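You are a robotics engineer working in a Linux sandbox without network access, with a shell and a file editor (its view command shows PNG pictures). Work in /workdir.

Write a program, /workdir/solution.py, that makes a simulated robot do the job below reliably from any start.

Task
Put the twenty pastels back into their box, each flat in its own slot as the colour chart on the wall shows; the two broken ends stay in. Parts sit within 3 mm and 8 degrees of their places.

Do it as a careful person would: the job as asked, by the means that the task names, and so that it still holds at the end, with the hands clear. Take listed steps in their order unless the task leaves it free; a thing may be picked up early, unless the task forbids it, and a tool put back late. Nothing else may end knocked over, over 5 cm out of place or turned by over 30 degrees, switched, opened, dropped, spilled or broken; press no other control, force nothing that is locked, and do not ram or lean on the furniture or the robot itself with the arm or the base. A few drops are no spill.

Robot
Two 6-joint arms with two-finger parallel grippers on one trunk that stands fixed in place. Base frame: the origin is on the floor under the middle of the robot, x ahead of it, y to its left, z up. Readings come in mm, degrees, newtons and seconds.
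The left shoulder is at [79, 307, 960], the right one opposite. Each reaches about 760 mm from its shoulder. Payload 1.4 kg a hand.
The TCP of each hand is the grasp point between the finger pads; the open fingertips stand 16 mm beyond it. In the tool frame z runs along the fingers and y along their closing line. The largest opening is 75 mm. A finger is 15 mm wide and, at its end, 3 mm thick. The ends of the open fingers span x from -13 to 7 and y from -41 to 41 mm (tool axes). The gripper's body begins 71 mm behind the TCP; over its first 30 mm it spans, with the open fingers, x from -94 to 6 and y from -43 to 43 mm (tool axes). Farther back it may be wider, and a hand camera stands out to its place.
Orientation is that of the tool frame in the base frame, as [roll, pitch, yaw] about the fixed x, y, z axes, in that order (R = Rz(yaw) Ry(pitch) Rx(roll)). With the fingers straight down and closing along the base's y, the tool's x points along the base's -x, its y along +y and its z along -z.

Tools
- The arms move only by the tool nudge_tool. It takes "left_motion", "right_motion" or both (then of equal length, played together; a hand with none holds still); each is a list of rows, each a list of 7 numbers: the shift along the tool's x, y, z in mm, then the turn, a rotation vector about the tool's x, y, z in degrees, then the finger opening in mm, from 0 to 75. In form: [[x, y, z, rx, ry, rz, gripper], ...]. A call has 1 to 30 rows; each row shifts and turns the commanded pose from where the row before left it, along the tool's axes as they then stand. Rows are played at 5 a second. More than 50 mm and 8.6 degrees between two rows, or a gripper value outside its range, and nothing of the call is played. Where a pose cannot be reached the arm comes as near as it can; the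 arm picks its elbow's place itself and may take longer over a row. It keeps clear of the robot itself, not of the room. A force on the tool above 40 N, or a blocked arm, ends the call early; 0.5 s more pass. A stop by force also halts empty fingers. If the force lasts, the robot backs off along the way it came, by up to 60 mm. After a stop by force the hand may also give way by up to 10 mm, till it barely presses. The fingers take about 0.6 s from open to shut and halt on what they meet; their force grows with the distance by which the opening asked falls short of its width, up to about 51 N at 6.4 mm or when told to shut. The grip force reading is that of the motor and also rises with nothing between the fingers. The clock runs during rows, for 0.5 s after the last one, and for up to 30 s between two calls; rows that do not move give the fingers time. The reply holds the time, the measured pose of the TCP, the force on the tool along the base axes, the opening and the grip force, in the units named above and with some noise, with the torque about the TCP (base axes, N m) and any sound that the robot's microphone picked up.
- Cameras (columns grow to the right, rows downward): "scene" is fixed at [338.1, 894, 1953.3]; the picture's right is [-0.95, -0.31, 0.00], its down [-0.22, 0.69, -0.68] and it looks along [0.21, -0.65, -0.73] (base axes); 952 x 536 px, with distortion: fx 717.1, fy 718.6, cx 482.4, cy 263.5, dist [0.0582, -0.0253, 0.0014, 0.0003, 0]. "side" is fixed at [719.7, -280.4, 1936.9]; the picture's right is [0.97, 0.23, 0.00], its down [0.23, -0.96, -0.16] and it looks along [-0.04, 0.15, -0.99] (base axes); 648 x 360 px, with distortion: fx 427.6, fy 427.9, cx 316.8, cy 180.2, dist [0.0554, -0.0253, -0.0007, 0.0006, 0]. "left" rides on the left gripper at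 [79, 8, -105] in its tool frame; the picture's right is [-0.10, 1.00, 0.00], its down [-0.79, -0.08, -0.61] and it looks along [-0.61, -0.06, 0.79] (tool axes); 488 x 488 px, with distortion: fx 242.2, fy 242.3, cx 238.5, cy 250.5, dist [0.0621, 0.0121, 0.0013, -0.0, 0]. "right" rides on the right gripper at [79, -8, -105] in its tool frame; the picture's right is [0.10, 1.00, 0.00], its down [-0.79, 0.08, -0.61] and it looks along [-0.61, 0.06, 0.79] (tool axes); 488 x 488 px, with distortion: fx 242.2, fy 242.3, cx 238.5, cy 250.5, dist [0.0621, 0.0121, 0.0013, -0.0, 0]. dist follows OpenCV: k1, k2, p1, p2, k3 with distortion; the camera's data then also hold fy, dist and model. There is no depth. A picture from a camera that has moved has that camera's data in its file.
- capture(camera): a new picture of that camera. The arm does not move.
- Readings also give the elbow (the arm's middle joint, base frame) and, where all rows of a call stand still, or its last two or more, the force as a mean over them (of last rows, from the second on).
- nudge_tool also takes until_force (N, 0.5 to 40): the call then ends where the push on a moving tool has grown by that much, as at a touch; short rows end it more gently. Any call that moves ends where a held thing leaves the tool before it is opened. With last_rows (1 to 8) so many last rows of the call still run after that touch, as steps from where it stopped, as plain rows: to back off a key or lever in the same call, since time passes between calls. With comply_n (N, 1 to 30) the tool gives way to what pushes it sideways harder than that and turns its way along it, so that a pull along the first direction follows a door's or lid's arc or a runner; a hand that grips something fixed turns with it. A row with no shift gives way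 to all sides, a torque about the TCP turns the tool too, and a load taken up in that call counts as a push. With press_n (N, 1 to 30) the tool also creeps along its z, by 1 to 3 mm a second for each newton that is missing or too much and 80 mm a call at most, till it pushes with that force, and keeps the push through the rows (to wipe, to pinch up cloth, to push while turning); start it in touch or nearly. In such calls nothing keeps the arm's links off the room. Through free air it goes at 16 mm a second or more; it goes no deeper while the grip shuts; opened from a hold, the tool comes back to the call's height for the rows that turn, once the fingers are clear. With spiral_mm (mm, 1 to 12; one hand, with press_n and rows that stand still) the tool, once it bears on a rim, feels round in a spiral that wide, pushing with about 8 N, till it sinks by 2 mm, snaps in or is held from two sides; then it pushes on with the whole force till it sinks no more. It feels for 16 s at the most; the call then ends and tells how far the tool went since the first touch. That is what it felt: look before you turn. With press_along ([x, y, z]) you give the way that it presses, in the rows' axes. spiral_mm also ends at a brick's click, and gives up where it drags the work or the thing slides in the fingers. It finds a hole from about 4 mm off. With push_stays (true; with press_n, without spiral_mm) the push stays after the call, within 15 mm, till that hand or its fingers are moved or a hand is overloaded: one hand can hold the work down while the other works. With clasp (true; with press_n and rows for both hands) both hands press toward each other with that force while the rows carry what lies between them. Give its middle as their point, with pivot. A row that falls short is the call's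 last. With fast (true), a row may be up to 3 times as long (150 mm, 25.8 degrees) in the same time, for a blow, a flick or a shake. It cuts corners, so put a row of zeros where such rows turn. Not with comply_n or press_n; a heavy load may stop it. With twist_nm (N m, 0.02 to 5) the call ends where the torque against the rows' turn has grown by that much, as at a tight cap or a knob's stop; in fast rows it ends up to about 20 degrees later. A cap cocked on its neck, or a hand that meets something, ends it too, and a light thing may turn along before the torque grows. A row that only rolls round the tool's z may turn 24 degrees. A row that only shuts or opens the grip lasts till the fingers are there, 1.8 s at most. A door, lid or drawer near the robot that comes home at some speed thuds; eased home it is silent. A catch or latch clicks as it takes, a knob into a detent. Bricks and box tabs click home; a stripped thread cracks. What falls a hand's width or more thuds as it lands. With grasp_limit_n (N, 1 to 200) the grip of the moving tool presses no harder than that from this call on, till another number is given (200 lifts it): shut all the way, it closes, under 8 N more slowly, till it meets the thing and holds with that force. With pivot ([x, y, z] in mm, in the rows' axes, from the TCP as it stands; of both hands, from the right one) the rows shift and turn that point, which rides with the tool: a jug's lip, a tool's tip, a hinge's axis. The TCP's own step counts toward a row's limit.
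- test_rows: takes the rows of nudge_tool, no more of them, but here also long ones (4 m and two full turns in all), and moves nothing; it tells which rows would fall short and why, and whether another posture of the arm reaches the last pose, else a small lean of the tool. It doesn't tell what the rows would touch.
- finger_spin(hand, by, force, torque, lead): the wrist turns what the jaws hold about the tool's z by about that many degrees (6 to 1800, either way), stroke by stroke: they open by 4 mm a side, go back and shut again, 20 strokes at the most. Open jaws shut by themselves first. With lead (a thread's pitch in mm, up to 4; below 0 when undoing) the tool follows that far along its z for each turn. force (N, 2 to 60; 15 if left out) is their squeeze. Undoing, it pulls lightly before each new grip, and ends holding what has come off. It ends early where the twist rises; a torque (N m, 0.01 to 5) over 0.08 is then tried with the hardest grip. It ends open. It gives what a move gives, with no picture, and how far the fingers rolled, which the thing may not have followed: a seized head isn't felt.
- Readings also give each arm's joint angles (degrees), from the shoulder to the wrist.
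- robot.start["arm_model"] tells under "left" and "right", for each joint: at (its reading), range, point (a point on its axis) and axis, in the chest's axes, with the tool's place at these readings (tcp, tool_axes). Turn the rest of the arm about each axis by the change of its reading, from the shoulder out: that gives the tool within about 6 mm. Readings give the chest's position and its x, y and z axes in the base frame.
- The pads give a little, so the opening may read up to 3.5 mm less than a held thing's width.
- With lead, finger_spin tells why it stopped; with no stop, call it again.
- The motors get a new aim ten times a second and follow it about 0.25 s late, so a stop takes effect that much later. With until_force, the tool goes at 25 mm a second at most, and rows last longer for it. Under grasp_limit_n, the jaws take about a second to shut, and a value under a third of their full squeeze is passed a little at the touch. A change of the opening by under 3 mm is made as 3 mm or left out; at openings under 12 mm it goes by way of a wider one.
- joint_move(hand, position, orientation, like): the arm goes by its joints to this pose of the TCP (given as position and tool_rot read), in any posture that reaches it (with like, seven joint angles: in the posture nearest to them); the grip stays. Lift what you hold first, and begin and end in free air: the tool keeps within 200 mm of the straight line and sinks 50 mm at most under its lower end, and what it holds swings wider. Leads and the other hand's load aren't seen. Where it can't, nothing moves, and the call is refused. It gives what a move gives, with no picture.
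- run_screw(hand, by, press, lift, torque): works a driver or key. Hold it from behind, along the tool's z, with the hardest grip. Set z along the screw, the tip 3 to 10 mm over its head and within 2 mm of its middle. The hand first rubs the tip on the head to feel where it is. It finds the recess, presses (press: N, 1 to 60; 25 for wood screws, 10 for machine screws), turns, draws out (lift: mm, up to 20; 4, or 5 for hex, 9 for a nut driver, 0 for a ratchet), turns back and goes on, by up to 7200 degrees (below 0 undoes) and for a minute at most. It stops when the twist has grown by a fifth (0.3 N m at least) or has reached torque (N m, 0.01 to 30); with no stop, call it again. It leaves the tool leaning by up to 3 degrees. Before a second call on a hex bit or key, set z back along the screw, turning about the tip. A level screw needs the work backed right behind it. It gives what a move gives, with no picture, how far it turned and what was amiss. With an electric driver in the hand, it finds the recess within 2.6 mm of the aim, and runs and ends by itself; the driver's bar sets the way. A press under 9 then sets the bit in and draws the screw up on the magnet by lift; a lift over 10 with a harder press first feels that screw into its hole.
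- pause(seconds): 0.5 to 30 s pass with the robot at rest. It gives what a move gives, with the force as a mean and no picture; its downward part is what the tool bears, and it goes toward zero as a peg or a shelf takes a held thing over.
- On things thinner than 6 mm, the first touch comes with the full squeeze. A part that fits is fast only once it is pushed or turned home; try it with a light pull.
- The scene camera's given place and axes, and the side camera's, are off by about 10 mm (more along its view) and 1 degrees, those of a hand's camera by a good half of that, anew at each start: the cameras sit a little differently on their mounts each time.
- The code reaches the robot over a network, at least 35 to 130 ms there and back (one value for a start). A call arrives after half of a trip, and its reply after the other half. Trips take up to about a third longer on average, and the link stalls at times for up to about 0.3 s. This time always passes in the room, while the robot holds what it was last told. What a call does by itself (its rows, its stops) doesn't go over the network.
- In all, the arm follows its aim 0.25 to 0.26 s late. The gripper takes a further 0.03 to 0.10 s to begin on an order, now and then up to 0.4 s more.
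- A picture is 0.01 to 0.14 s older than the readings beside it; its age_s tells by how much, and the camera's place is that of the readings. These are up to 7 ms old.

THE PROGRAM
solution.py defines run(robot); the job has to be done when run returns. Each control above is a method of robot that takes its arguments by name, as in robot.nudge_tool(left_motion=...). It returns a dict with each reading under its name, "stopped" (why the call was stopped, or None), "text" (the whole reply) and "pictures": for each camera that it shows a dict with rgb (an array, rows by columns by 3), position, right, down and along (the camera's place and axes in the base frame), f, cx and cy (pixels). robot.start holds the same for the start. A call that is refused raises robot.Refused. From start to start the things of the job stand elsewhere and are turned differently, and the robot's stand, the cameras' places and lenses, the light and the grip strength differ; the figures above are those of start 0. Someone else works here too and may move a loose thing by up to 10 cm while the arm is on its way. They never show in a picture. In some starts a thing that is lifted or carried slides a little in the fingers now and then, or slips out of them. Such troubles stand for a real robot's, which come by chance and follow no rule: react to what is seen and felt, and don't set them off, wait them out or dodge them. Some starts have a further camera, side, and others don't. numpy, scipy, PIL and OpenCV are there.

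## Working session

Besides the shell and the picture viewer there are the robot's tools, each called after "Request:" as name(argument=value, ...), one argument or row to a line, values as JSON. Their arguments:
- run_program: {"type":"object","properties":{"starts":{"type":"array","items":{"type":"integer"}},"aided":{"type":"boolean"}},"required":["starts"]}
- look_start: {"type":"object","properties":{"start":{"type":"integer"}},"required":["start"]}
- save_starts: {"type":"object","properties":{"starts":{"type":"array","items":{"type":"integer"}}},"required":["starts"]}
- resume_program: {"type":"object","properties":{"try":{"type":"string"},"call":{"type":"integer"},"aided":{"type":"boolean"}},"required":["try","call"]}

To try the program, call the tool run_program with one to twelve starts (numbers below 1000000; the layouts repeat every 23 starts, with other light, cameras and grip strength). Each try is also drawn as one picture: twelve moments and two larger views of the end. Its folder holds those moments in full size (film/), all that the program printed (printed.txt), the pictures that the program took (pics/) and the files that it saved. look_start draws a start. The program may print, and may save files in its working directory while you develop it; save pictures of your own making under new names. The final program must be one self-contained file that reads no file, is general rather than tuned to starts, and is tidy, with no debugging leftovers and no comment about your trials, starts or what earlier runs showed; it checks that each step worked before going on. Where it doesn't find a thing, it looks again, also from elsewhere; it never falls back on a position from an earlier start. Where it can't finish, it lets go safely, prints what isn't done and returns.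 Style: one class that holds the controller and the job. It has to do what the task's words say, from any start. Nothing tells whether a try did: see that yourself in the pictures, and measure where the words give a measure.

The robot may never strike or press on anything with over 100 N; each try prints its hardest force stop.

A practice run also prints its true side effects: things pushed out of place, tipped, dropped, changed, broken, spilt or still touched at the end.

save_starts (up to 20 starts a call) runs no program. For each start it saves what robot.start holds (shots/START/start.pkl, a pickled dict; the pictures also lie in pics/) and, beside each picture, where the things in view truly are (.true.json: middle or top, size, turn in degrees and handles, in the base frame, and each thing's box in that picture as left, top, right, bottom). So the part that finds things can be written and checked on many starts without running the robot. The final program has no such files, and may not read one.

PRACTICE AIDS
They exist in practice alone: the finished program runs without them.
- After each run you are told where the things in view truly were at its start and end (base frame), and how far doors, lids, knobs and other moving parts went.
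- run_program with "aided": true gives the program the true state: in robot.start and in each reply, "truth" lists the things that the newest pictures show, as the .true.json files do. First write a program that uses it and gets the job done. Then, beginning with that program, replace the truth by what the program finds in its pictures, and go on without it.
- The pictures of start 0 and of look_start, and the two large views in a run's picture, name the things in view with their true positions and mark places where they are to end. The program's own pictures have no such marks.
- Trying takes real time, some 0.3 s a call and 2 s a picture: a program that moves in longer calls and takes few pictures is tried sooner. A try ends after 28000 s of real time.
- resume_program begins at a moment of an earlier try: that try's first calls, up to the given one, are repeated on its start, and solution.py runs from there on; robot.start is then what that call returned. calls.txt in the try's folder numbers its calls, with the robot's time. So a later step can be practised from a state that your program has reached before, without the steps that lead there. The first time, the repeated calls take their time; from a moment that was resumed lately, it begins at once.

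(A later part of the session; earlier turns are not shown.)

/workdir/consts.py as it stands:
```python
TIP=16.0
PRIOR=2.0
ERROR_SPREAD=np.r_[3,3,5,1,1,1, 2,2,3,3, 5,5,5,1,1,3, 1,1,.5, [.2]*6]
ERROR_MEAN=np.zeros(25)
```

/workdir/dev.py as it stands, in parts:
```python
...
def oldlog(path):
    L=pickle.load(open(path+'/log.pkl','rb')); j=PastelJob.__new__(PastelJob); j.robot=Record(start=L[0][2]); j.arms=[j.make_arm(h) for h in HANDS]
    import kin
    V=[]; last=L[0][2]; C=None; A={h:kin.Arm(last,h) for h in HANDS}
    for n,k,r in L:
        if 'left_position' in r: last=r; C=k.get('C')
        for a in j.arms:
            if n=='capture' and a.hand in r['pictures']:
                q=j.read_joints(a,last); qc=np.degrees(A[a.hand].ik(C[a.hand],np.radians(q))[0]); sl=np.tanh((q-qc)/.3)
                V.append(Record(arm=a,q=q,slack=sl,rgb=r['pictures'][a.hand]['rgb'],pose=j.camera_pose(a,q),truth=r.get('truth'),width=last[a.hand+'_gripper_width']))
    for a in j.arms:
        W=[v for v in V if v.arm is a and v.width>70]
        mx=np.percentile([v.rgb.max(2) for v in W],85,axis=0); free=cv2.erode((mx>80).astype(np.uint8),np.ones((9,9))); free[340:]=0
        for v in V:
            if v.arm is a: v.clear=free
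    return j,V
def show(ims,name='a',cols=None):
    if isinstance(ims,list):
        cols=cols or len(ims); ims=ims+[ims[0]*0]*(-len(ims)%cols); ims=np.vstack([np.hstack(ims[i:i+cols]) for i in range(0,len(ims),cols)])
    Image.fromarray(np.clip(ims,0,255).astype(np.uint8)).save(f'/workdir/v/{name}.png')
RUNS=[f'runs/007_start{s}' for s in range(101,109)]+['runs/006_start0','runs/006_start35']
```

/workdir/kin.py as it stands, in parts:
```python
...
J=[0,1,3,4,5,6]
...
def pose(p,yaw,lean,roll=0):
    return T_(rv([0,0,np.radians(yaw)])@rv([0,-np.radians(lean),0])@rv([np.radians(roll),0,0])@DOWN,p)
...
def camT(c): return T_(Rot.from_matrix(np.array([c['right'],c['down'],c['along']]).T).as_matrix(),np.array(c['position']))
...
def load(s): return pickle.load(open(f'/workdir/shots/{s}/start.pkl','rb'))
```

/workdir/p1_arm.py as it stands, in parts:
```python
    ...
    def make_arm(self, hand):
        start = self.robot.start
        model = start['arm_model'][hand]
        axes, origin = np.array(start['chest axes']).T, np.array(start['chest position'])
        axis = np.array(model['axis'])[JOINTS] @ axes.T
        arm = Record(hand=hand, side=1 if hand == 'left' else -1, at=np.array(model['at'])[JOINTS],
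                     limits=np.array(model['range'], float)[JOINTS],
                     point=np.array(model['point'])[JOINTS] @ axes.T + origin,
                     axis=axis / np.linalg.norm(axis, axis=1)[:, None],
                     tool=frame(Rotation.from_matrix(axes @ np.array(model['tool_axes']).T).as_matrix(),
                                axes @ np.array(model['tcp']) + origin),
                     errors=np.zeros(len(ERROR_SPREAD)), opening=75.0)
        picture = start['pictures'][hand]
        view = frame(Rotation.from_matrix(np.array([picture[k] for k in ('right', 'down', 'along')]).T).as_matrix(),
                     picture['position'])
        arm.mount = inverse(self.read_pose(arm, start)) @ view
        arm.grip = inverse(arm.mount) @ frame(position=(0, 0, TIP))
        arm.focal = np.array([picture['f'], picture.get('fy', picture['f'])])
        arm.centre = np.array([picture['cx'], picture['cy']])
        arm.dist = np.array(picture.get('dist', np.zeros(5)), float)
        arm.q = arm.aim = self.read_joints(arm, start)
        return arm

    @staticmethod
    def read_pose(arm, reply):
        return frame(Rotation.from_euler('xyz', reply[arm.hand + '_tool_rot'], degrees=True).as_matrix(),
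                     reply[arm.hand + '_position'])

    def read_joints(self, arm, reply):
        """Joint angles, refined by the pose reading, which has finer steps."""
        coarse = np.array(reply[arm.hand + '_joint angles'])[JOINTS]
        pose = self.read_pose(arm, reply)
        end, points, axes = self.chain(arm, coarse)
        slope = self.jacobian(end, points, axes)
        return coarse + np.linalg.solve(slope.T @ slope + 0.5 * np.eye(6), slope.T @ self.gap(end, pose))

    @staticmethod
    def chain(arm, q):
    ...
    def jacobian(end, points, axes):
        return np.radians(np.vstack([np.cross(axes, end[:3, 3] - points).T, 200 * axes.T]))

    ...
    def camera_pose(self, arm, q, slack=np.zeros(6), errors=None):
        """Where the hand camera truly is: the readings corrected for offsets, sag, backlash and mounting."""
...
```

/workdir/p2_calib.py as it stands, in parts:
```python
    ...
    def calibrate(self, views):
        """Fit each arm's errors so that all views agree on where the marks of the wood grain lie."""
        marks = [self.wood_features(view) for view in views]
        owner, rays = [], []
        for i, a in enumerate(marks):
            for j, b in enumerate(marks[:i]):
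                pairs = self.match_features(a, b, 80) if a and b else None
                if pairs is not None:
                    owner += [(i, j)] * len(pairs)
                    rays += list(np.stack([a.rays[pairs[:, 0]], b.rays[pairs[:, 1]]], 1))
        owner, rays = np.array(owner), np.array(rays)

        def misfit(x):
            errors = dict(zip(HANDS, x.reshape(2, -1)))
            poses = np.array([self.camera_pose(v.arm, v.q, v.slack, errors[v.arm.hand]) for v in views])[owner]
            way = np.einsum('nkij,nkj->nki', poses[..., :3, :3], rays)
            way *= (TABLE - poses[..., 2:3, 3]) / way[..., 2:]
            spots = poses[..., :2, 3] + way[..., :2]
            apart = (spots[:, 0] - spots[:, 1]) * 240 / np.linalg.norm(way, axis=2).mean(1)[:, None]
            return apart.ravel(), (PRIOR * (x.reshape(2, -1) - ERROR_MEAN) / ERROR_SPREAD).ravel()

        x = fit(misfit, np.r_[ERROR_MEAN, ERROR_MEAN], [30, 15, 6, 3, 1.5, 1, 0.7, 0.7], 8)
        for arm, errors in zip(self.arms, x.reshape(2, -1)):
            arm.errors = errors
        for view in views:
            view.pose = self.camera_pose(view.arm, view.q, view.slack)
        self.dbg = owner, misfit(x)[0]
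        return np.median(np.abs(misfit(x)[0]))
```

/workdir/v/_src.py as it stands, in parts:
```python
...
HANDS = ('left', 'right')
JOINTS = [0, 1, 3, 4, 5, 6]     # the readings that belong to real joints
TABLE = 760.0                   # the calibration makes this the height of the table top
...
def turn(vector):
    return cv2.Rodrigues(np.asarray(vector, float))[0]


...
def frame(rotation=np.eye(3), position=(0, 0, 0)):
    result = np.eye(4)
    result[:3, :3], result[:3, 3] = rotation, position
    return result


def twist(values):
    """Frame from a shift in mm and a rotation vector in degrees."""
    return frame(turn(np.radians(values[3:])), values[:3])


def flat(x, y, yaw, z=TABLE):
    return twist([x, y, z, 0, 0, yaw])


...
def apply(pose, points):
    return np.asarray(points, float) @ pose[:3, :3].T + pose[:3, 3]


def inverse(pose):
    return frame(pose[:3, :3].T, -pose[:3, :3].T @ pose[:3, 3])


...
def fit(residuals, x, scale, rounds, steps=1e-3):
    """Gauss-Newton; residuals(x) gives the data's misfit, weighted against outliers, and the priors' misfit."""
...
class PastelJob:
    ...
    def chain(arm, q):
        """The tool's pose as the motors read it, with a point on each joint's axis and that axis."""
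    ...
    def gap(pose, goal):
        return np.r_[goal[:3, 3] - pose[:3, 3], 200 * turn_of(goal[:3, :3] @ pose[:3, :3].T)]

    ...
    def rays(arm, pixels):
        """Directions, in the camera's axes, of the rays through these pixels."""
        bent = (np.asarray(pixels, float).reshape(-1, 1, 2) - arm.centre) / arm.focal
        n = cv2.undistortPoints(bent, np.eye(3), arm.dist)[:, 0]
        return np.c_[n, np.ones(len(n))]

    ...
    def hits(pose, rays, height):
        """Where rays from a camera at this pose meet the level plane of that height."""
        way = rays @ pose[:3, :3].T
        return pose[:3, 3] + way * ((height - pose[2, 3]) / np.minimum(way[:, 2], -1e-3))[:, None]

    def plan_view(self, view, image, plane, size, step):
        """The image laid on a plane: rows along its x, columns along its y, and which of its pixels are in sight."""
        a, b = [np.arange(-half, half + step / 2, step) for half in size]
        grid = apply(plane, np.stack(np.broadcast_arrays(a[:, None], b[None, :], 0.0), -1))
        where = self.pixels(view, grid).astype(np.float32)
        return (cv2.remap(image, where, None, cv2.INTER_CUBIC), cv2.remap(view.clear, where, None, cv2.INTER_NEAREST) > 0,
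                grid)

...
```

```bash
cd /workdir && sed -i 's/self.dbg = owner, misfit(x)\[0\]/self.dbg = owner, misfit(x)[0]; self.dbg2=rays/' p2_calib.py && cat > t14.py <<'E'
from dev import *
for r in sys.argv[1:]:
    j,V=oldlog(r); W=[v for v in V if v.width>70][:24]; m=j.calibrate(W); owner,res=j.dbg; rays0=j.dbg2/j.dbg2[...,2:]
    pickle.dump((owner,rays0),open(r+'/match.pkl','wb'))
    hand=(owner>=12)*1
    for lens in (0,1):
        def mis(x):
            poses=np.array([v.pose@twist(d) for v,d in zip(W,x[:144].reshape(-1,6))])[owner]
            L=x[144:].reshape(2,4)[hand]*lens*.01; n=rays0[...,:2]; n=n*(1+L[...,:1]+L[...,1:2]*(n*n).sum(2,keepdims=True))+L[...,2:]; rays=np.concatenate([n,rays0[...,2:]],2)
            way = np.einsum('nkij,nkj->nki', poses[..., :3, :3], rays); way *= (TABLE - poses[..., 2:3, 3]) / way[..., 2:]
            spots = poses[..., :2, 3] + way[..., :2]
            return ((spots[:, 0] - spots[:, 1]) * 240 / np.linalg.norm(way, axis=2).mean(1)[:, None]).ravel(), np.r_[(x[:144].reshape(-1,6)*[.2,.2,.2,1,1,1]).ravel(),x[144:]*.3]
        x=fit(mis,np.zeros(152),[3,2,1,.7,.7],5); print(r,m,lens,np.median(abs(mis(x)[0])),x[144:])
        if lens==0 and m>.4: print(np.hstack([x[:72].reshape(-1,6),x[72:144].reshape(-1,6)]))
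E
python3 t14.py runs/007_start102 runs/007_start107 runs/007_start101
```

```text
runs/007_start102 1.0123907784632524 0 0.19198324821586604 [  0.00   0.00   0.00   0.00   0.00   0.00   0.00   0.00]
[[  1.63   2.81   4.89   0.26  -0.92  -0.40  -0.86  -4.83   2.34  -1.37  -0.64  -0.97]
 [  5.53   0.26   1.11   0.65  -0.67   0.55  -1.72 -11.59   0.40  -1.83  -0.20  -1.39]
 [  2.91  -1.14  -1.62   0.03  -0.47  -0.32   1.42  -1.90  -2.91  -0.10  -0.22  -0.56]
 [  5.16  -4.10   0.28   0.09  -0.76  -0.86   6.77   2.03  -0.73  -0.13  -0.60  -0.66]
 [  0.59  -2.11  -0.88  -0.16  -0.53  -0.07   3.44  -3.60  -2.03  -0.78   0.04  -0.74]
 [ -3.57   1.26   0.55   0.46  -0.30   0.49  -0.81  -2.87  -3.61  -1.25   0.42  -0.26]
 [ -2.19   1.45   2.92  -0.20   0.72   0.13  -4.24  -0.83  -3.33  -0.18   0.60  -0.06]
 [ -1.72   2.10   0.63  -0.21   0.12   0.30  -3.70  -3.78  -0.94  -0.76   0.12  -0.11]
 [ -2.03  -4.60   3.23  -0.40   0.44   0.53  -3.58   1.30  -0.20   0.71   1.15   0.21]
 [ -0.09  -2.29   1.96  -0.70   0.00   0.16  -0.36   2.71   1.55   0.43   0.45  -0.69]
 [  1.72  -3.01   2.07  -0.79  -0.22   0.29   1.59   0.67   1.76   0.74   0.27  -0.69]
 [ -1.17  -1.56  -0.56  -0.27  -0.52   0.38   1.73  -1.93   1.02  -0.49   0.22  -0.90]]
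runs/007_start102 1.0123907784632524 1 0.18598403518321088 [ -1.08   0.02   0.12  -0.50  -0.53  -0.05   0.16  -0.19]
runs/007_start107 0.4366260438653691 0 0.1479027737992527 [  0.00   0.00   0.00   0.00   0.00   0.00   0.00   0.00]
[[ -0.59  -0.48   0.39   0.03   0.18   0.34  -0.45  -0.31  -0.65   0.01  -0.11  -0.02]
 [  2.69   3.86   0.72   0.63  -0.19  -0.36   0.75  -0.75  -0.80  -0.14  -0.11  -0.26]
 [ -1.07  -0.81   1.15  -0.14   0.15  -0.05   1.80   1.84   0.33   0.26  -0.32  -0.06]
 [  0.51  -1.41  -0.31  -0.12  -0.03  -0.10   0.64   1.85   0.40   0.24  -0.10  -0.03]
 [  2.03   1.10   0.38   0.13  -0.23  -0.35  -0.01   1.04  -0.48   0.16  -0.03  -0.12]
 [  0.56   0.35   1.16   0.26   0.04  -0.17  -0.46   0.35   0.47   0.19   0.02  -0.05]
 [ -0.46  -0.14  -0.18  -0.15  -0.04  -0.10  -0.13  -1.11  -0.30  -0.16   0.08  -0.05]
 [  0.91   1.75   0.56   0.48  -0.44   0.00  -0.54  -1.11  -0.17  -0.18   0.05   0.03]
 [  0.73   0.77  -0.94  -0.25   0.14   0.21   0.31   0.71  -0.00   0.16   0.07  -0.08]
 [  0.32  -0.06  -1.30   0.16  -0.23   0.13   0.13  -0.05  -0.59  -0.06   0.03  -0.06]
 [  0.79   0.66  -1.69  -0.03  -0.27   0.10   0.05   0.20  -0.69   0.14  -0.05   0.05]
 [  0.30   1.10   0.00   0.48   0.06   0.22  -0.25   0.25  -0.11   0.12   0.04  -0.04]]
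runs/007_start107 0.4366260438653691 1 0.14269522858045205 [ -0.76  -0.02   0.11  -0.34  -0.49  -0.05   0.16  -0.11]
runs/007_start101 0.31113797508395347 0 0.17634792147579867 [  0.00   0.00   0.00   0.00   0.00   0.00   0.00   0.00]
runs/007_start101 0.31113797508395347 1 0.17589454568551818 [ -0.78  -0.05   0.16  -0.36  -0.74  -0.02   0.16  -0.24]
```

```bash
cd /workdir && cat > t15.py <<'E'
from dev import *
import kin
out={}
for r in RUNS:
    j,V=oldlog(r); W=[v for v in V if v.width>70][:24]
    if not os.path.exists(r+'/match.pkl'):
        j.calibrate(W); pickle.dump((j.dbg[0],j.dbg2/j.dbg2[...,2:]),open(r+'/match.pkl','wb'))
    L=pickle.load(open(r+'/log.pkl','rb')); pics=[(h,x[2]['pictures'][h]) for x in L if x[0]=='capture' for h in HANDS if h in x[2]['pictures']]
    D=[]
    for v,(h,p) in zip(V,pics):
        T=kin.camT(p); M=j.chain(v.arm,v.q)[0]@v.arm.mount; D.append(np.abs(j.gap(M,T)).max())
    print(r,np.array(D).round(1).tolist(), max(p['age_s'] for h,p in pics))
E
python3 t15.py
```

```text
runs/007_start101 [0.4, 0.7, 0.7, 0.6, 0.3, 0.2, 0.3, 0.4, 0.6, 0.3, 0.5, 0.3, 0.2, 1.1, 1.2, 1.8, 1.4, 1.0, 0.4, 0.8, 0.7, 1.6, 0.9, 1.0, 0.3, 0.4] 0.128
runs/007_start102 [0.6, 1.0, 0.7, 0.6, 0.4, 0.4, 0.5, 0.5, 0.8, 0.5, 0.5, 0.2, 0.4, 1.1, 1.3, 1.8, 1.6, 1.3, 0.6, 0.7, 0.8, 1.1, 0.6, 0.9, 0.7, 0.3] 0.053
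runs/007_start103 [0.4, 0.2, 0.6, 0.6, 0.5, 0.4, 0.5, 0.3, 0.5, 0.7, 0.8, 0.2, 0.4, 1.1, 0.5, 1.5, 1.8, 0.6, 1.5, 1.5, 0.8, 1.4, 0.8, 1.0, 0.6, 0.2] 0.056
runs/007_start104 [0.6, 0.6, 0.8, 1.0, 0.4, 0.5, 0.5, 0.3, 0.6, 0.4, 0.3, 0.2, 0.3, 1.0, 0.8, 1.7, 1.5, 0.8, 0.3, 1.2, 0.9, 1.1, 0.7, 0.9, 0.3, 0.5] 0.053
runs/007_start105 [0.4, 0.4, 0.4, 0.3, 0.4, 1.0, 0.4, 0.4, 0.8, 0.3, 0.3, 0.4, 0.3, 1.2, 1.1, 1.3, 1.4, 0.7, 0.3, 0.8, 0.6, 1.4, 0.9, 1.0, 0.3, 0.4] 0.054
runs/007_start106 [1.0, 0.7, 1.0, 0.7, 0.7, 0.3, 0.5, 0.6, 0.6, 0.3, 0.5, 0.6, 0.3, 1.4, 1.4, 2.2, 2.0, 1.5, 0.9, 1.0, 0.8, 1.3, 0.5, 0.8, 0.4, 0.3] 0.138
runs/007_start107 [0.6, 0.5, 0.7, 0.9, 0.7, 0.6, 0.6, 0.4, 0.7, 0.3, 0.5, 0.5, 0.5, 1.3, 0.9, 1.9, 1.7, 1.2, 0.6, 1.1, 0.5, 1.0, 0.4, 1.1, 0.6, 0.7] 0.051
runs/007_start108 [0.6, 0.8, 0.5, 0.8, 0.8, 0.8, 0.4, 0.4, 0.6, 0.3, 0.4, 0.3, 0.4, 1.2, 1.3, 1.7, 1.6, 1.1, 0.4, 1.3, 0.7, 1.3, 1.0, 1.1, 0.3, 0.3] 0.095
runs/006_start0 [0.2, 0.3, 0.5, 0.4, 0.4, 0.6, 0.5, 0.4, 0.7, 0.2, 0.7, 0.3, 0.6, 0.2, 0.3, 0.8, 0.2, 1.0, 1.2, 0.4, 1.3, 1.5, 1.2, 0.3] 0.055
runs/006_start35 [0.3, 0.1, 0.3, 0.2, 0.2, 0.2, 0.5, 0.3, 0.3, 0.4, 0.3, 0.3, 0.4, 0.6, 1.1, 1.1, 0.6, 0.9, 1.5, 0.6, 1.2, 0.7, 1.4, 0.4] 0.057
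```

```bash
cd /workdir && python3 - <<'E'
s=open('p1_arm.py').read()
s=s.replace("""        view = frame(Rotation.from_matrix(np.array([picture[k] for k in ('right', 'down', 'along')]).T).as_matrix(),
                     picture['position'])
        arm.mount = inverse(self.read_pose(arm, start)) @ view
""","""        arm.mount = inverse(self.read_pose(arm, start)) @ self.picture_pose(picture)
""")
s=s.replace('''    def read_joints(self, arm, reply):
        """Joint angles, refined by the pose reading, which has finer steps."""
        coarse = np.array(reply[arm.hand + '_joint angles'])[JOINTS]
        pose = self.read_pose(arm, reply)
        end, points, axes = self.chain(arm, coarse)
        slope = self.jacobian(end, points, axes)
        return coarse + np.linalg.solve(slope.T @ slope + 0.5 * np.eye(6), slope.T @ self.gap(end, pose))
''','''    @staticmethod
    def picture_pose(picture):
        axes = np.array([picture[name] for name in ('right', 'down', 'along')]).T
        return frame(Rotation.from_matrix(axes).as_matrix(), picture['position'])

    def read_joints(self, arm, reply):
        return self.refine_joints(arm, np.array(reply[arm.hand + '_joint angles'])[JOINTS], self.read_pose(arm, reply))

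    def refine_joints(self, arm, coarse, pose):
        """Joint angles made to agree with a pose reading, which has finer steps."""
        end, points, axes = self.chain(arm, coarse)
        slope = self.jacobian(end, points, axes)
        return coarse + np.linalg.solve(slope.T @ slope + 0.05 * np.eye(6), slope.T @ self.gap(end, pose))
''')
open('p1_arm.py','w').write(s)
s=open('dev.py').read()
s=s.replace("q=j.read_joints(a,last); qc","q=j.refine_joints(a,j.read_joints(a,last),j.picture_pose(r['pictures'][a.hand])@inverse(a.mount)); qc").replace("Record(arm=a,q=q,","Record(arm=a,q=q,qc=qc,")
open('dev.py','w').write(s)
E
cat > t16.py <<'E'
from dev import *
out={}
for r in RUNS:
    j,V=oldlog(r); W=[v for v in V if v.width>70][:24]; owner,rays=pickle.load(open(r+'/match.pkl','rb')); E=dict(zip(HANDS,pickle.load(open(r+'/err.pkl','rb'))))
    P=np.array([j.camera_pose(v.arm,v.q,v.slack,E[v.arm.hand]) for v in W])
    def mis(x):
        poses=np.array([p@twist(d) for p,d in zip(P,x.reshape(-1,6))])[owner]
        way = np.einsum('nkij,nkj->nki', poses[..., :3, :3], rays); way *= (TABLE - poses[..., 2:3, 3]) / way[..., 2:]
        spots = poses[..., :2, 3] + way[..., :2]
        return ((spots[:, 0] - spots[:, 1]) * 240 / np.linalg.norm(way, axis=2).mean(1)[:, None]).ravel(), (x.reshape(-1,6)*[.03,.03,.03,.1,.1,.1]).ravel()
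    x=fit(mis,np.zeros(144),[3,2,1,.7,.7],5); print(r,np.median(abs(mis(x)[0])))
    out[r]=[dict(h=v.arm.hand,q=v.q,qc=v.qc,T=p@twist(d),n=(owner==i).sum()) for i,(v,p,d) in enumerate(zip(W,P,x.reshape(-1,6)))],j.arms
pickle.dump(out,open('free.pkl','wb'))
E
python3 t16.py
cat > t17.py <<'E'
from dev import *
import copy
D=pickle.load(open('free.pkl','rb')); J=PastelJob
G=dict(base=6,off=4,mount=6,sag=3,back=6,gain=6,sin=12,link=18,axis=18,scale=1)
SP=dict(base=[9,9,9,1,1,3],off=3,mount=[7,7,7,2,2,4],sag=2,back=.3,gain=.03,sin=1,link=2,axis=1,scale=1)
def model(p,a,v):
    z=lambda k:p.get(k,np.zeros(G[k])); q=v['q']; s,e,w=np.sin(np.radians(np.cumsum(q[1:4]))); load=np.array([.55*s+.35*e+.1*w,.75*e+.25*w,w])
    t=q+np.r_[0,z('off'),0]+np.r_[0,z('sag')*load,0,0]+z('back')*np.tanh((q-v['qc'])/.3)+z('gain')*(q-[15,45,65,65,90,0])+z('sin')[:6]*np.sin(np.radians(q))+z('sin')[6:]*np.cos(np.radians(q))
    b=copy.copy(a); b.point=a.point+z('link').reshape(6,3); ax=a.axis+np.radians(z('axis').reshape(6,3)); b.axis=ax/np.linalg.norm(ax,axis=1)[:,None]
    foot=frame(position=a.point[0]); T=foot@twist(z('base'))@inverse(foot)@J.chain(b,t)[0]@a.mount@twist(z('mount'))
    T[:3,3]=(T[:3,3]-[450,0,760])*(1+z('scale')/100)+[450,0,760]; return T
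def r1(p,a,v): return J.gap(model(p,a,v),v['T'])
for ex in sys.argv[1:]:
    use='base off mount sag back scale'.split()+[k for k in ex.split() if k!='-']; un=lambda x:dict(zip(use,np.split(x,np.cumsum([G[k] for k in use])[:-1]))); sp=np.concatenate([np.broadcast_to(SP[k],G[k]) for k in use]); S=[]
    for r,(W,arms) in D.items():
        for a in arms:
            U=[v for v in W if v['h']==a.hand]; f=lambda x:(np.concatenate([r1(un(x),a,v) for v in U]),.4*x/sp)
            x=fit(f,np.zeros(len(sp)),100,3); S.append(f(x)[0].std())
            if ex=='gain': print(r[-3:],a.hand[0],un(x)['gain']*100,un(x)['sag'],un(x)['back'])
    print(ex.ljust(10),np.array(S))
E
python3 t17.py - gain sin link axis
```

```text
runs/007_start101 0.17664923656390846
runs/007_start102 0.19118977244742635
runs/007_start103 0.13898147695345042
runs/007_start104 0.18711668495583847
runs/007_start105 0.21050647826571572
runs/007_start106 0.19574815811677604
runs/007_start107 0.14774202331073374
runs/007_start108 0.1598844694399224
runs/006_start0 0.22544398783552377
runs/006_start35 0.16031961397021424
-          [  0.20   0.30   0.97   0.87   0.33   0.25   0.29   0.35   0.27   0.25   0.35   0.24   0.23   0.65   0.29   0.31   0.25   0.21   0.25   0.45]
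101 l [ -0.13  -0.14   0.05  -0.60  -1.33   0.01] [  0.76  -0.27   0.41] [  0.22   0.06   0.02   0.05   0.04   0.10]
101 r [  0.01  -0.08  -0.39  -0.92  -0.42  -0.04] [  0.43   0.40   0.21] [  0.17   0.07   0.03   0.05   0.10   0.08]
102 l [  0.30   0.50  -0.08  -2.74   3.90  -0.18] [  2.04   0.78  -0.79] [ -0.04   0.06   0.22   0.04   0.16   0.09]
102 r [  0.94  -1.60  -0.24   1.20  -4.27  -0.08] [  1.42  -1.97   1.51] [  0.23   0.02  -0.03  -0.06   0.03   0.02]
103 l [  0.08  -0.35  -0.66  -1.10  -0.61   0.04] [  0.47   0.26   0.06] [  0.21   0.09  -0.01   0.07   0.07   0.09]
103 r [ -0.06   0.01  -0.35  -0.68   0.10   0.05] [  0.71  -0.06   0.16] [  0.17   0.08   0.06   0.07   0.05   0.05]
104 l [  0.26  -0.29   0.28  -0.18  -0.99   0.08] [  1.13   0.51   0.36] [  0.25   0.11   0.03   0.06   0.07   0.07]
104 r [  0.40  -0.84  -0.84  -1.01  -1.59  -0.06] [  0.99  -0.89   0.11] [  0.21   0.05  -0.06   0.04   0.06   0.05]
105 l [  0.38  -0.00   0.14   0.03  -1.28   0.03] [  0.83   0.15   0.56] [  0.24   0.09   0.02   0.06   0.06   0.05]
105 r [  0.01  -0.29  -0.42  -0.79  -1.18   0.01] [  0.45  -1.04   0.26] [  0.19   0.02  -0.03  -0.02   0.05   0.04]
106 l [  0.00   0.50   0.03  -1.04  -0.95  -0.09] [  0.16   0.28   0.37] [  0.19   0.10   0.05   0.02   0.08   0.17]
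106 r [ -0.04  -0.40   0.24  -0.52  -2.14   0.03] [  0.86  -0.67   0.62] [  0.20   0.03  -0.01  -0.00   0.03   0.11]
107 l [  0.24  -0.06   0.11  -0.29   0.20   0.02] [  0.68  -0.01   0.61] [  0.19   0.05   0.01   0.05   0.10   0.07]
107 r [  0.18  -0.08  -0.08   0.15  -2.70   0.15] [  0.27   1.17   0.99] [  0.37   0.17   0.07  -0.08  -0.01   0.03]
108 l [ -0.05   0.32   0.15  -0.43  -0.58  -0.06] [  0.32   0.27   0.68] [  0.20   0.06   0.01   0.07   0.11   0.10]
108 r [  0.06  -0.55  -0.06  -0.24  -1.87   0.02] [  1.19  -1.28   0.65] [  0.18   0.03  -0.03   0.02   0.02   0.08]
rt0 l [ -0.09  -1.00  -0.69   0.05  -3.19  -0.09] [  1.06  -1.13   0.88] [  0.24   0.04  -0.07   0.08   0.11   0.06]
rt0 r [  0.20   0.51   0.08   0.44  -0.76  -0.01] [  0.21  -0.20   1.09] [  0.22   0.07  -0.05   0.10   0.08   0.06]
t35 l [  0.02   0.26   0.52   0.89  -0.84  -0.01] [  0.50  -0.04   1.41] [  0.19   0.07   0.00   0.12   0.09   0.07]
t35 r [  0.31   0.32   1.50   2.65  -0.90  -0.05] [  1.53  -2.15   2.98] [  0.19   0.04  -0.08   0.04   0.15   0.09]
gain       [  0.18   0.29   0.91   0.79   0.32   0.25   0.26   0.30   0.24   0.24   0.33   0.21   0.22   0.61   0.28   0.29   0.22   0.19   0.25   0.40]
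sin        [  0.17   0.26   0.88   0.77   0.31   0.24   0.25   0.28   0.23   0.23   0.30   0.21   0.19   0.60   0.24   0.29   0.22   0.17   0.23   0.39]
link       [  0.19   0.29   0.81   0.78   0.32   0.24   0.26   0.31   0.24   0.24   0.34   0.22   0.22   0.53   0.28   0.29   0.23   0.20   0.24   0.43]
axis       [  0.18   0.25   0.70   0.76   0.31   0.24   0.22   0.29   0.22   0.23   0.28   0.21   0.22   0.47   0.26   0.28   0.21   0.20   0.16   0.40]
```

```bash
cd /workdir && cat > t18.py <<'E'
import sys; A=sys.argv[1:]; sys.argv=sys.argv[:1]
exec(open('t17.py').read())
use='base off mount sag back scale'.split(); un=lambda x:dict(zip(use,np.split(x,np.cumsum([G[k] for k in use])[:-1]))); sp=np.concatenate([np.broadcast_to(SP[k],G[k]) for k in use])
for r in A:
    W,arms=D[r]
    for a in arms:
        U=[v for v in W if v['h']==a.hand]; f=lambda x:(np.concatenate([r1(un(x),a,v) for v in U]),1.5*x/sp)
        x=fit(f,np.zeros(len(sp)),1,8); print(r,a.hand,{k:v.round(1).tolist() for k,v in un(x).items()})
        for v in U:
            e=r1(un(x),a,v); T,P,Ax=J.chain(a,v['q']); dq=np.linalg.solve(J.jacobian(T@a.mount,P,Ax),e)
            print(v['q'].round(),v['q']-v['qc'],e[:3],np.degrees(e[3:]/200),dq,v['n'])
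E
python3 t18.py runs/007_start102
```

```text
runs/007_start102 left {'base': [-6.7, -1.6, -2.0, 0.3, -0.1, -1.1], 'off': [-0.5, 0.3, -5.1, -1.6], 'mount': [9.4, 3.6, 7.7, 0.1, -1.1, 1.4], 'sag': [0.7, -0.3, 0.4], 'back': [-0.0, -0.0, 0.1, 0.0, 0.1, 0.1], 'scale': [0.0]}
[ -6.00  28.00  90.00  63.00  99.00 -89.00] [ -0.21  -1.54   1.75   0.30  -0.72   0.73] [ -7.17  -0.65   0.05] [  0.07  -0.12  -0.03] [ -0.01  -1.63   2.47  -0.97   0.05  -0.04] 255
[-10.00  51.00  47.00  80.00  91.00 -94.00] [  0.46  -2.33   2.69  -1.40   0.55   0.40] [  0.80   2.06  -1.66] [  0.15   0.02   0.29] [ -0.19   0.62  -0.68   0.05   0.16   0.09] 260
[ 41.00  52.00  50.00  78.00  99.00 -92.00] [  0.43  -1.17   1.49  -0.48  -0.83  -0.11] [ -0.36   0.66  -0.20] [  0.08   0.10  -0.09] [ -0.03  -0.25   0.49  -0.14  -0.01  -0.12] 819
[ 42.00  31.00  88.00  63.00  99.00 -90.00] [ -0.32   1.29  -0.35   0.33  -0.78  -0.45] [ -4.73  -0.38  -0.12] [  0.24   0.19  -0.02] [  0.50  -0.55   0.91   0.03   0.03   0.49] 846
[ 28.00  51.00  49.00  80.00  91.00 -46.00] [  0.38  -1.22   0.72  -0.19   0.67  -0.47] [  2.49   0.29  -0.57] [  0.01  -0.04   0.14] [ -0.19   0.82  -1.36   0.51   0.03  -0.05] 739
[ 22.00  51.00  55.00  44.00  90.00  -1.00] [  0.45  -0.47  -0.81   0.68   0.25  -0.56] [  2.91  -2.75   0.59] [  0.47  -0.05   0.17] [  0.24   1.37  -2.59   1.35   0.60   0.12] 191
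[ 22.00  42.00  70.00  68.00  81.00  90.00] [ -0.55   1.37  -0.17  -0.97   0.65  -0.72] [  0.11  -0.04   0.58] [ -0.03   0.10  -0.05] [ -0.01   0.09  -0.25   0.25  -0.07  -0.06] 793
[ 22.00  42.00  83.00  43.00  84.00  64.00] [  0.47  -1.20  -0.74   0.63  -0.64   0.55] [ -1.72  -3.63   1.17] [  0.10  -0.05  -0.52] [  0.59   0.04  -0.42   0.36   0.12   0.04] 837
[-10.00  30.00  88.00  62.00  81.00  89.00] [  0.17   1.17  -0.15  -0.88   0.73  -0.31] [ -2.31  -0.19   0.23] [ -0.02   0.05  -0.35] [ -0.03  -0.30   0.41  -0.00  -0.01  -0.38] 357
[  1.00  44.00  63.00  79.00  83.00  43.00] [ -0.33  -1.14   1.03  -0.58  -0.55   0.70] [  2.52   1.28  -0.23] [ -0.09  -0.21   0.21] [ -0.22   0.50  -0.88   0.16  -0.09  -0.02] 619
[-15.00  44.00  63.00  79.00  83.00  43.00] [  0.24  -0.96   0.74  -0.46  -0.34   0.48] [ -0.32  -0.12  -0.22] [  0.10  -0.29  -0.08] [  0.02  -0.23   0.32  -0.38   0.03  -0.06] 289
[ 15.00  53.00  62.00  65.00  89.00  -8.00] [ -0.01  -1.61   1.45   0.36  -0.75   0.62] [  1.83  -0.16  -0.07] [ -0.05  -0.01   0.23] [ -0.10   0.53  -0.99   0.43  -0.05   0.13] 624
runs/007_start102 right {'base': [9.5, -5.3, -2.7, 0.3, -0.4, -1.3], 'off': [1.4, -1.0, 4.8, 1.4], 'mount': [1.4, 1.6, 2.4, -0.5, -0.3, 0.1], 'sag': [-0.0, 0.6, 0.5], 'back': [0.1, 0.1, 0.1, 0.0, 0.1, 0.1], 'scale': [-0.3]}
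[ -5.00  28.00  89.00  63.00  99.00 -89.00] [  0.14  -0.79   0.52   0.84  -0.65   0.44] [  6.52   3.11  -0.45] [  0.34  -0.31   0.30] [  0.50   1.07  -1.70   0.39  -0.37   0.20] 438
[-11.00  52.00  46.00  81.00  91.00 -95.00] [  0.22  -1.49   1.48  -0.59   0.77   0.36] [ -2.13  -0.14  -0.09] [  0.03   0.07  -0.29] [ -0.05  -0.52   0.96  -0.36  -0.01   0.24] 351
[ 40.00  53.00  47.00  79.00  99.00 -92.00] [ -0.04   0.17  -1.51   0.85  -0.89  -0.70] [ -0.90   2.06   0.28] [ -0.12   0.06   0.05] [  0.26   0.33  -0.65   0.48   0.05   0.21] 940
[ 42.00  31.00  88.00  63.00  99.00 -90.00] [ -0.54   1.26  -0.43   0.42  -0.88  -0.79] [  3.45   0.05  -0.50] [  0.07  -0.18   0.10] [ -0.32   0.46  -0.56  -0.15   0.08  -0.42] 945
[ 28.00  51.00  48.00  80.00  90.00 -47.00] [  0.14  -0.94   0.57  -0.41   0.44  -0.72] [ -0.65  -0.22   0.18] [ -0.08  -0.02  -0.15] [  0.00  -0.15   0.26  -0.10   0.09   0.14] 870
[ 22.00  51.00  55.00  44.00  91.00  -1.00] [  0.35  -0.36  -1.05   0.87   0.58  -0.59] [  0.29  -1.56  -0.28] [  0.22   0.42  -0.00] [ -0.25   0.21  -0.29   0.38  -0.44  -0.03] 415
[ 23.00  43.00  68.00  69.00  81.00  90.00] [ -0.11   1.82  -1.26  -0.29   0.80  -0.61] [  0.00  -0.33  -0.17] [ -0.09  -0.11   0.10] [ -0.03  -0.00  -0.02  -0.02   0.13  -0.13] 921
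[ 22.00  43.00  83.00  43.00  84.00  64.00] [  0.39   0.39  -1.15   0.85  -0.53   0.77] [  0.22   0.93   0.48] [ -0.13   0.04   0.33] [  0.15   0.25  -0.60   0.46   0.07  -0.20] 773
[-10.00  31.00  87.00  62.00  81.00  89.00] [  0.44   1.55  -0.84  -0.78   0.87  -0.31] [  1.25   3.33  -0.64] [  0.06  -0.14   0.11] [  0.50   0.17  -0.08  -0.28  -0.08   0.39] 578
[  1.00  44.00  63.00  79.00  83.00  43.00] [ -0.21  -1.37   1.04  -0.72  -0.56   0.87] [ -0.35  -1.43   0.33] [ -0.09  -0.07  -0.12] [ -0.20  -0.20   0.21  -0.07   0.10  -0.07] 811
[-15.00  44.00  62.00  80.00  83.00  43.00] [  0.18  -0.98  -0.01   0.23  -0.22   0.21] [  0.27   0.14   0.18] [ -0.04   0.04  -0.04] [  0.02   0.06  -0.14   0.11   0.04   0.07] 536
[ 15.00  54.00  61.00  65.00  90.00  -8.00] [  0.09  -0.78   0.26   0.89  -0.44   0.71] [  0.18  -2.06   0.48] [ -0.07   0.12  -0.21] [ -0.29   0.01  -0.06   0.19   0.04  -0.08] 843
```

```bash
cd /workdir && python3 - <<'E'
import pickle,numpy as np
for r in ('102','107','101'):
    L=pickle.load(open(f'runs/007_start{r}/log.pkl','rb'))
    print(r,{(tuple(x[2]['chest position']),str(x[2]['chest axes'])) for x in L if 'chest position' in x[2]})
    print([x[2].get('time_s') for x in L][:14])
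    for h in('left','right'): print(L[0][2][h+'_position'],L[0][2][h+'_joint angles'])
    print({x[2]['text'][:0]+str(x[2].get('stopped')) for x in L[1:]})
L=pickle.load(open(f'runs/007_start102/log.pkl','rb')); print(L[2][2]['text']); print(L[3][2]['text'][:600]); print(L[0][2]['arm_model']['left'])
E
```

```text
102 {((0.1, 0.1, 960.0), '[[1.0, -0.0002, 0.0], [0.0002, 1.0, 0.0], [0.0, 0.0, 1.0]]'), ((0.1, 0.1, 960.0), '[[1.0, 0.0, 0.0], [0.0, 1.0, 0.0], [0.0, 0.0, 1.0]]')}
[0.0, 3.6, 9.9, None, 13.0, None, 16.7, None, 19.7, None, 22.9, None, 26.2, None]
[290.1, 167.2, 973.9] [26.2, 7.4, 0.0, 98.1, 74.8, 90.6, 26.0]
[295.9, -151.2, 1001.8] [27.7, 9.9, 0.0, 88.9, 81.1, 89.4, 27.3]
{'None'}
107 {((-0.0, -0.1, 960.0), '[[1.0, -0.0002, 0.0], [0.0002, 1.0, 0.0], [0.0, 0.0, 1.0]]'), ((-0.0, -0.1, 960.0), '[[1.0, 0.0, 0.0], [0.0, 1.0, 0.0], [0.0, 0.0, 1.0]]')}
[0.0, 2.5, 8.9, None, 11.9, None, 15.3, None, 18.2, None, 21.2, None, 24.5, None]
[270.6, 451.1, 1001.5] [-30.4, 5.5, 0.0, 94.1, 80.6, 90.7, -29.9]
[303.7, -133.0, 1012.3] [29.8, 13.6, 0.0, 82.0, 84.1, 89.3, 29.2]
{'None'}
101 {((0.1, -0.2, 959.9), '[[1.0, -0.0002, 0.0], [0.0002, 1.0, 0.0], [0.0, 0.0, 1.0]]'), ((0.1, -0.2, 959.9), '[[1.0, 0.0, 0.0], [0.0, 1.0, 0.0], [0.0, 0.0, 1.0]]')}
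[0.0, 2.6, 8.8, None, 11.9, None, 15.4, None, 18.3, None, 21.4, None, 24.6, None]
[261.4, 463.1, 971.0] [-33.4, 5.5, 0.0, 101.0, 74.1, 90.6, -32.9]
[292.0, -159.9, 974.4] [26.6, 8.0, 0.0, 97.3, 74.5, 89.2, 26.4]
{'None'}
time_s: 9.9
left_position: [315.1, 446.5, 949.4]
left_tool_rot: [179.3, -0.7, -149.9]
left_wrist_force: [-5.0, -3.8, -2.7]
left_mean force: [-5.1, -3.27, -1.93]
left_torque: [0.04, 0.07, 0.07]
left_gripper_width: 75.0
left_gripper_force: 0.1
left_joint angles: [-29.5, 15.4, 0.0, 94.1, 71.1, 90.7, 0.5]
left_elbow: [138.1, 344.1, 1215.0]
right_position: [438.7, -406.2, 902.0]
right_tool_rot: [179.4, -9.2, -96.2]
right_wrist_force: [-4.4, 1.2, -0.3]
right_mean force: [-6.92, 1.05, -0.82]
right_torque: [0.07, 0.0, -0.06]
right_gripper_width: 75.0
right_gripper_force: 0.2
right_joint angles: [-5.4, 28.5, 0.0, 88.9, 63.5, 99.2, -89.1]
right_elbow: [204.9, -314.0, 1191.9]
right joints allow a turn about the tool's z of: [220.0, -20.0]
chest position: [0.1, 0.1, 960.0]
chest axes: [[1.0, 0.0, 0.0], [0.0, 1.0, 0.0], [0.0, 0.0, 1.0]]
taken
{'at': [26.22, 7.4, 0.0, 98.11, 74.8, 90.63, 26.03], 'range': [[-148.0, 173.0], [-88.0, 118.0], [0.0, 0.0], [2.0, 175.0], [-88.0, 88.0], [2.0, 178.0], [-118.0, 118.0]], 'point': [[60.0, 300.0, -40.9], [77.9, 291.1, 0.0], [77.9, 291.1, 0.0], [108.4, 276.1, 261.8], [334.6, 164.7, 254.1], [369.7, 147.5, 179.9], [334.3, 165.4, 144.8]], 'axis': [[0.0, 0.0, -1.0], [0.4418, 0.8971, 0.0], [0.0, 0.0, 0.0], [0.4418, 0.8971, 0.0], [0.4418, 0.8971, 0.0], [0.8971, -0.4418, -0.0053], [-0.0001, -0.0123, 0.9999]], 'slides': [False, False, False, False, False, False, False], 'tcp': [290.3, 167.1, 13.8], 'tool_axes': [[-1.0, 0.0033, 0.0], [0.0033, 0.9999, 0.0123], [0.0001, 0.0123, -0.9999]]}
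```

```bash
cd /workdir && cat > t19.py <<'E'
from dev import *
D=pickle.load(open('free.pkl','rb'))
for r in sys.argv[1:]:
    j,V=oldlog(r); W=[v for v in V if v.width>70][:24]
    if r==sys.argv[1]: print(W[3].truth[:2])
    for v,f in zip(W,D[r][0]):
        nom=v.pose; v.pose=f['T']; d=[]
        for t in v.truth:
            b=t.get('box') or t.get('box_px'); b=np.array(list(b.values())[0] if isinstance(b,dict) else b,float)
            if b.min()<3 or b[2]>484 or b[3]>205: continue
            c=(b[:2]+b[2:])/2; d.append(j.hits(v.pose,j.rays(v.arm,c),765)[0,:2]-t['middle'][:2])
        g=j.gap(nom,f['T'])
        print(v.arm.hand[0],f['T'][:3,3],len(d),np.median(d,0) if d else '',g[:3],np.degrees(g[3:]/200))
E
python3 t19.py runs/007_start102
```

```text
[{'name': 'black pastel', 'centre': [487.0, 240.0, 765.0], 'size': [46.0, 10.0, 10.0], 'yaw': -3.0, 'tilt': 0, 'foot_top_z': [760.0, 770.0]}, {'name': 'dark grey pastel', 'centre': [415.0, -290.0, 765.0], 'size': [53.0, 10.0, 10.0], 'yaw': -38.0, 'tilt': 0, 'foot_top_z': [760.0, 770.0]}]Traceback (most recent call last):
  File "/workdir/t19.py", line 10, in <module>
    if b.min()<3 or b[2]>484 or b[3]>205: continue
                    ~^^^
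IndexError: too many indices for array: array is 0-dimensional, but 1 were indexed
```

```bash
cd /workdir && cat > t18.py <<'E'
import sys; A=sys.argv[1:]; sys.argv=sys.argv[:1]
exec(open('t17.py').read())
use='base off mount sag back scale'.split(); un=lambda x:dict(zip(use,np.split(x,np.cumsum([G[k] for k in use])[:-1]))); sp=np.concatenate([np.broadcast_to(SP[k],G[k]) for k in use])
for r in A:
    W,arms=D[r]
    for a in arms:
        U=[v for v in W if v['h']==a.hand]; f=lambda x:(np.concatenate([r1(un(x),a,v)*[.2,.2,1,1,1,.5] for v in U]),.3*x/sp)
        x=fit(f,np.zeros(len(sp)),100,5); print(r,a.hand,{k:v.round(1).tolist() for k,v in un(x).items()})
        for v in U:
            e=r1(un(x),a,v); t=np.radians(-v['q'][0]*1 if a.hand=='left' else v['q'][0]); R=turn([0,0,-t])
            print(v['q'].round(),v['T'][:3,3].round(),R@e[:3],R@np.degrees(e[3:]/200),v['n'])
E
python3 t18.py runs/007_start102 runs/007_start107 | head -39 | cut -c1-200
```

```text
runs/007_start102 left {'base': [-8.4, -6.6, 14.8, 0.2, -0.1, -0.4], 'off': [-0.4, 2.7, -7.8, -1.6], 'mount': [8.3, 1.8, 12.4, 0.1, -1.6, 2.0], 'sag': [0.9, -0.2, 0.5], 'back': [0.0, -0.0, -0.0, 0.0, 
[ -6.00  28.00  90.00  63.00  99.00 -89.00] [445.00 454.00 1011.00] [ -1.06  -0.86  -0.25] [  0.04  -0.16  -0.05] 255
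[-10.00  51.00  47.00  80.00  91.00 -94.00] [547.00 495.00 1008.00] [  3.55   0.59  -0.74] [  0.15  -0.02   0.34] 260
[ 41.00  52.00  50.00  78.00  99.00 -92.00] [514.00  48.00 1009.00] [ -1.62  -0.44   0.13] [ -0.01   0.08   0.01] 819
[ 42.00  31.00  88.00  63.00  99.00 -90.00] [441.00  98.00 1000.00] [ -0.33  -3.62  -0.20] [  0.06   0.19   0.04] 846
[ 28.00  51.00  49.00  80.00  91.00 -46.00] [470.00 172.00 998.00] [  0.24   3.07  -0.26] [  0.04   0.01   0.26] 739
[ 22.00  51.00  55.00  44.00  90.00  -1.00] [488.00 125.00 936.00] [  0.20  -0.58   0.12] [  0.10  -0.05   0.16] 191
[ 22.00  42.00  70.00  68.00  81.00  90.00] [408.00   8.00 1002.00] [ -2.08  -0.84   0.76] [ -0.01   0.13   0.00] 793
[ 22.00  42.00  83.00  43.00  84.00  64.00] [385.00  42.00 927.00] [ -0.61  -3.47   0.22] [ -0.01  -0.04  -0.50] 837
[-10.00  30.00  88.00  62.00  81.00  89.00] [455.00 236.00 1005.00] [ -0.59  -0.81   0.08] [  0.02   0.08  -0.25] 357
[  1.00  44.00  63.00  79.00  83.00  43.00] [409.00 212.00 1006.00] [  1.45   1.93  -0.07] [ -0.00  -0.11   0.20] 619
[-15.00  44.00  63.00  79.00  83.00  43.00] [417.00 309.00 1007.00] [ -0.33   0.10   0.10] [  0.09  -0.22  -0.04] 289
[ 15.00  53.00  62.00  65.00  89.00  -8.00] [428.00 223.00 916.00] [  2.85   2.09   0.13] [ -0.04   0.04   0.24] 624
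runs/007_start102 right {'base': [13.3, -7.8, -13.7, 0.4, -0.6, -0.8], 'off': [0.1, -2.3, 6.5, 1.4], 'mount': [0.9, 1.7, 1.7, -0.5, -0.6, 0.5], 'sag': [0.6, 1.4, 0.8], 'back': [0.1, 0.1, 0.1, 0.1, 0.1
[ -5.00  28.00  89.00  63.00  99.00 -89.00] [445.00 -476.00 1012.00] [  2.98   2.32   0.16] [  0.25  -0.12   0.32] 438
[-11.00  52.00  46.00  81.00  91.00 -95.00] [519.00 -524.00 1004.00] [ -4.20  -3.14   0.25] [ -0.07   0.03  -0.28] 351
[ 40.00  53.00  47.00  79.00  99.00 -92.00] [528.00 -95.00 1014.00] [  1.17   2.16   0.27] [ -0.02   0.06   0.07] 940
[ 42.00  31.00  88.00  63.00  99.00 -90.00] [458.00 -146.00 1003.00] [  1.83  -1.27  -0.27] [ -0.01  -0.03   0.13] 945
[ 28.00  51.00  48.00  80.00  90.00 -47.00] [460.00 -212.00 1011.00] [ -0.44   0.95  -0.04] [ -0.03   0.04  -0.15] 870
[ 22.00  51.00  55.00  44.00  91.00  -1.00] [474.00 -162.00 936.00] [  1.27  -1.33  -0.09] [  0.16  -0.00  -0.05] 415
[ 23.00  43.00  68.00  69.00  81.00  90.00] [428.00 -29.00 996.00] [  1.24  -0.51  -0.18] [  0.01  -0.08   0.10] 921
[ 22.00  43.00  83.00  43.00  84.00  64.00] [399.00 -65.00 918.00] [  0.11   0.88   0.50] [ -0.14   0.02   0.33] 773
[-10.00  31.00  87.00  62.00  81.00  89.00] [472.00 -252.00 998.00] [  0.04   1.59  -0.41] [  0.10  -0.05   0.09] 578
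[  1.00  44.00  63.00  79.00  83.00  43.00] [412.00 -226.00 1021.00] [ -0.25  -1.69   0.12] [ -0.05   0.02  -0.09] 811
[-15.00  44.00  62.00  80.00  83.00  43.00] [421.00 -321.00 1023.00] [  0.09  -1.27  -0.14] [ -0.05   0.01  -0.04] 536
[ 15.00  54.00  61.00  65.00  90.00  -8.00] [419.00 -247.00 935.00] [ -2.09  -1.48  -0.18] [ -0.05   0.14  -0.19] 843
runs/007_start107 left {'base': [-2.0, -2.3, -0.7, 0.1, -1.2, -1.6], 'off': [1.0, 0.4, -0.1, 3.4], 'mount': [-6.2, 5.6, 0.6, -0.3, 1.5, -2.2], 'sag': [0.3, -0.1, 0.9], 'back': [0.2, 0.0, -0.0, 0.0, 0.
[ -6.00  28.00  90.00  63.00  99.00 -89.00] [431.00 463.00 1029.00] [  0.02   0.34  -0.08] [  0.01  -0.04   0.05] 309
[-11.00  52.00  46.00  81.00  91.00 -94.00] [526.00 499.00 1023.00] [  0.33   0.12  -0.01] [  0.00  -0.03  -0.02] 304
[ 40.00  51.00  50.00  78.00  99.00 -92.00] [504.00  67.00 1030.00] [ -0.12  -1.31   0.05] [ -0.00   0.10  -0.15] 975
[ 42.00  30.00  88.00  63.00  99.00 -90.00] [433.00 120.00 1019.00] [ -0.09   0.10  -0.05] [ -0.01   0.01  -0.01] 955
[ 28.00  50.00  49.00  79.00  91.00 -46.00] [445.00 179.00 1021.00] [ -0.34   0.17   0.19] [  0.01  -0.04   0.04] 947
[ 22.00  51.00  56.00  43.00  90.00  -1.00] [460.00 126.00 941.00] [  0.94  -0.28  -0.14] [  0.01  -0.02   0.07] 660
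[ 23.00  43.00  69.00  69.00  81.00  90.00] [412.00   2.00 998.00] [ -0.46   0.05   0.09] [  0.01   0.02   0.08] 1033
[ 21.00  43.00  83.00  44.00  84.00  64.00] [384.00  39.00 923.00] [  0.27  -0.49   0.12] [ -0.03   0.00  -0.08] 932
[-10.00  31.00  87.00  62.00  81.00  89.00] [466.00 237.00 1003.00] [  0.32   0.00   0.05] [ -0.03   0.04   0.05] 557
[  1.00  45.00  63.00  80.00  82.00  43.00] [408.00 204.00 1019.00] [  0.15   0.68  -0.15] [  0.03  -0.10   0.06] 655
[-15.00  45.00  62.00  80.00  83.00  43.00] [421.00 304.00 1019.00] [ -0.24  -0.13  -0.07] [ -0.00  -0.01  -0.08] 431
[ 15.00  54.00  61.00  65.00  89.00  -8.00] [411.00 220.00 936.00] [  0.02   0.32   0.00] [  0.01   0.08   0.05] 866
```

```bash
cd /workdir && cat >> dev.py <<'E'
def truth_of(V):
    T={}
    for v in V:
        for t in v.truth or []: T[t['name'].replace(' pastel','')]=t
    return T
def freeviews(r):
    j,V=oldlog(r); W=[v for v in V if v.width>70][:24]
    for v,f in zip(W,pickle.load(open('free.pkl','rb'))[r][0]): v.pose=f['T']
    return j,W
E
cat > t20.py <<'E'
from dev import *
r=sys.argv[1]; j,W=freeviews(r); T=truth_of(W); print({k:t['size'][0] for k,t in T.items()})
acc=[];ok=[]
for v in W:
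    im,cl,g=j.plan_view(v,v.rgb,flat(500,-40,0,770),(260,480),.8)
    d=g-v.pose[:3,3]; acc.append(im); ok.append(cl*(-d[...,2]/np.linalg.norm(d,axis=2))**8)
ok=np.array(ok); im=np.take_along_axis(np.array(acc),ok.argmax(0)[None,...,None],0)[0]*(ok.max(0)>0)[...,None].astype(np.uint8)
for t in T.values():
    P=apply(flat(*t['centre'][:2],t['yaw']),np.array([[1,1,0],[1,-1,0],[-1,-1,0],[-1,1,0]])*t['size']/2)
    cv2.polylines(im,[np.round((P[:,1::-1]-[-520,240])/.8*16).astype(np.int32)],True,(255,255,255),1,cv2.LINE_AA,4)
show(im[::-1,::-1])
E
python3 t20.py runs/007_start102
```

```text
{'black': 46.0, 'dark grey': 53.0, 'umber': 53.0, 'navy blue': 54.0, 'royal blue': 53.0, 'sky blue': 54.0, 'dark green': 55.0, 'teal': 52.0, 'light green': 53.0, 'yellow': 54.0, 'dark brown': 51.0, 'sienna': 51.0, 'violet': 51.0, 'magenta': 51.0, 'red': 53.0, 'dark orange': 52.0}
```

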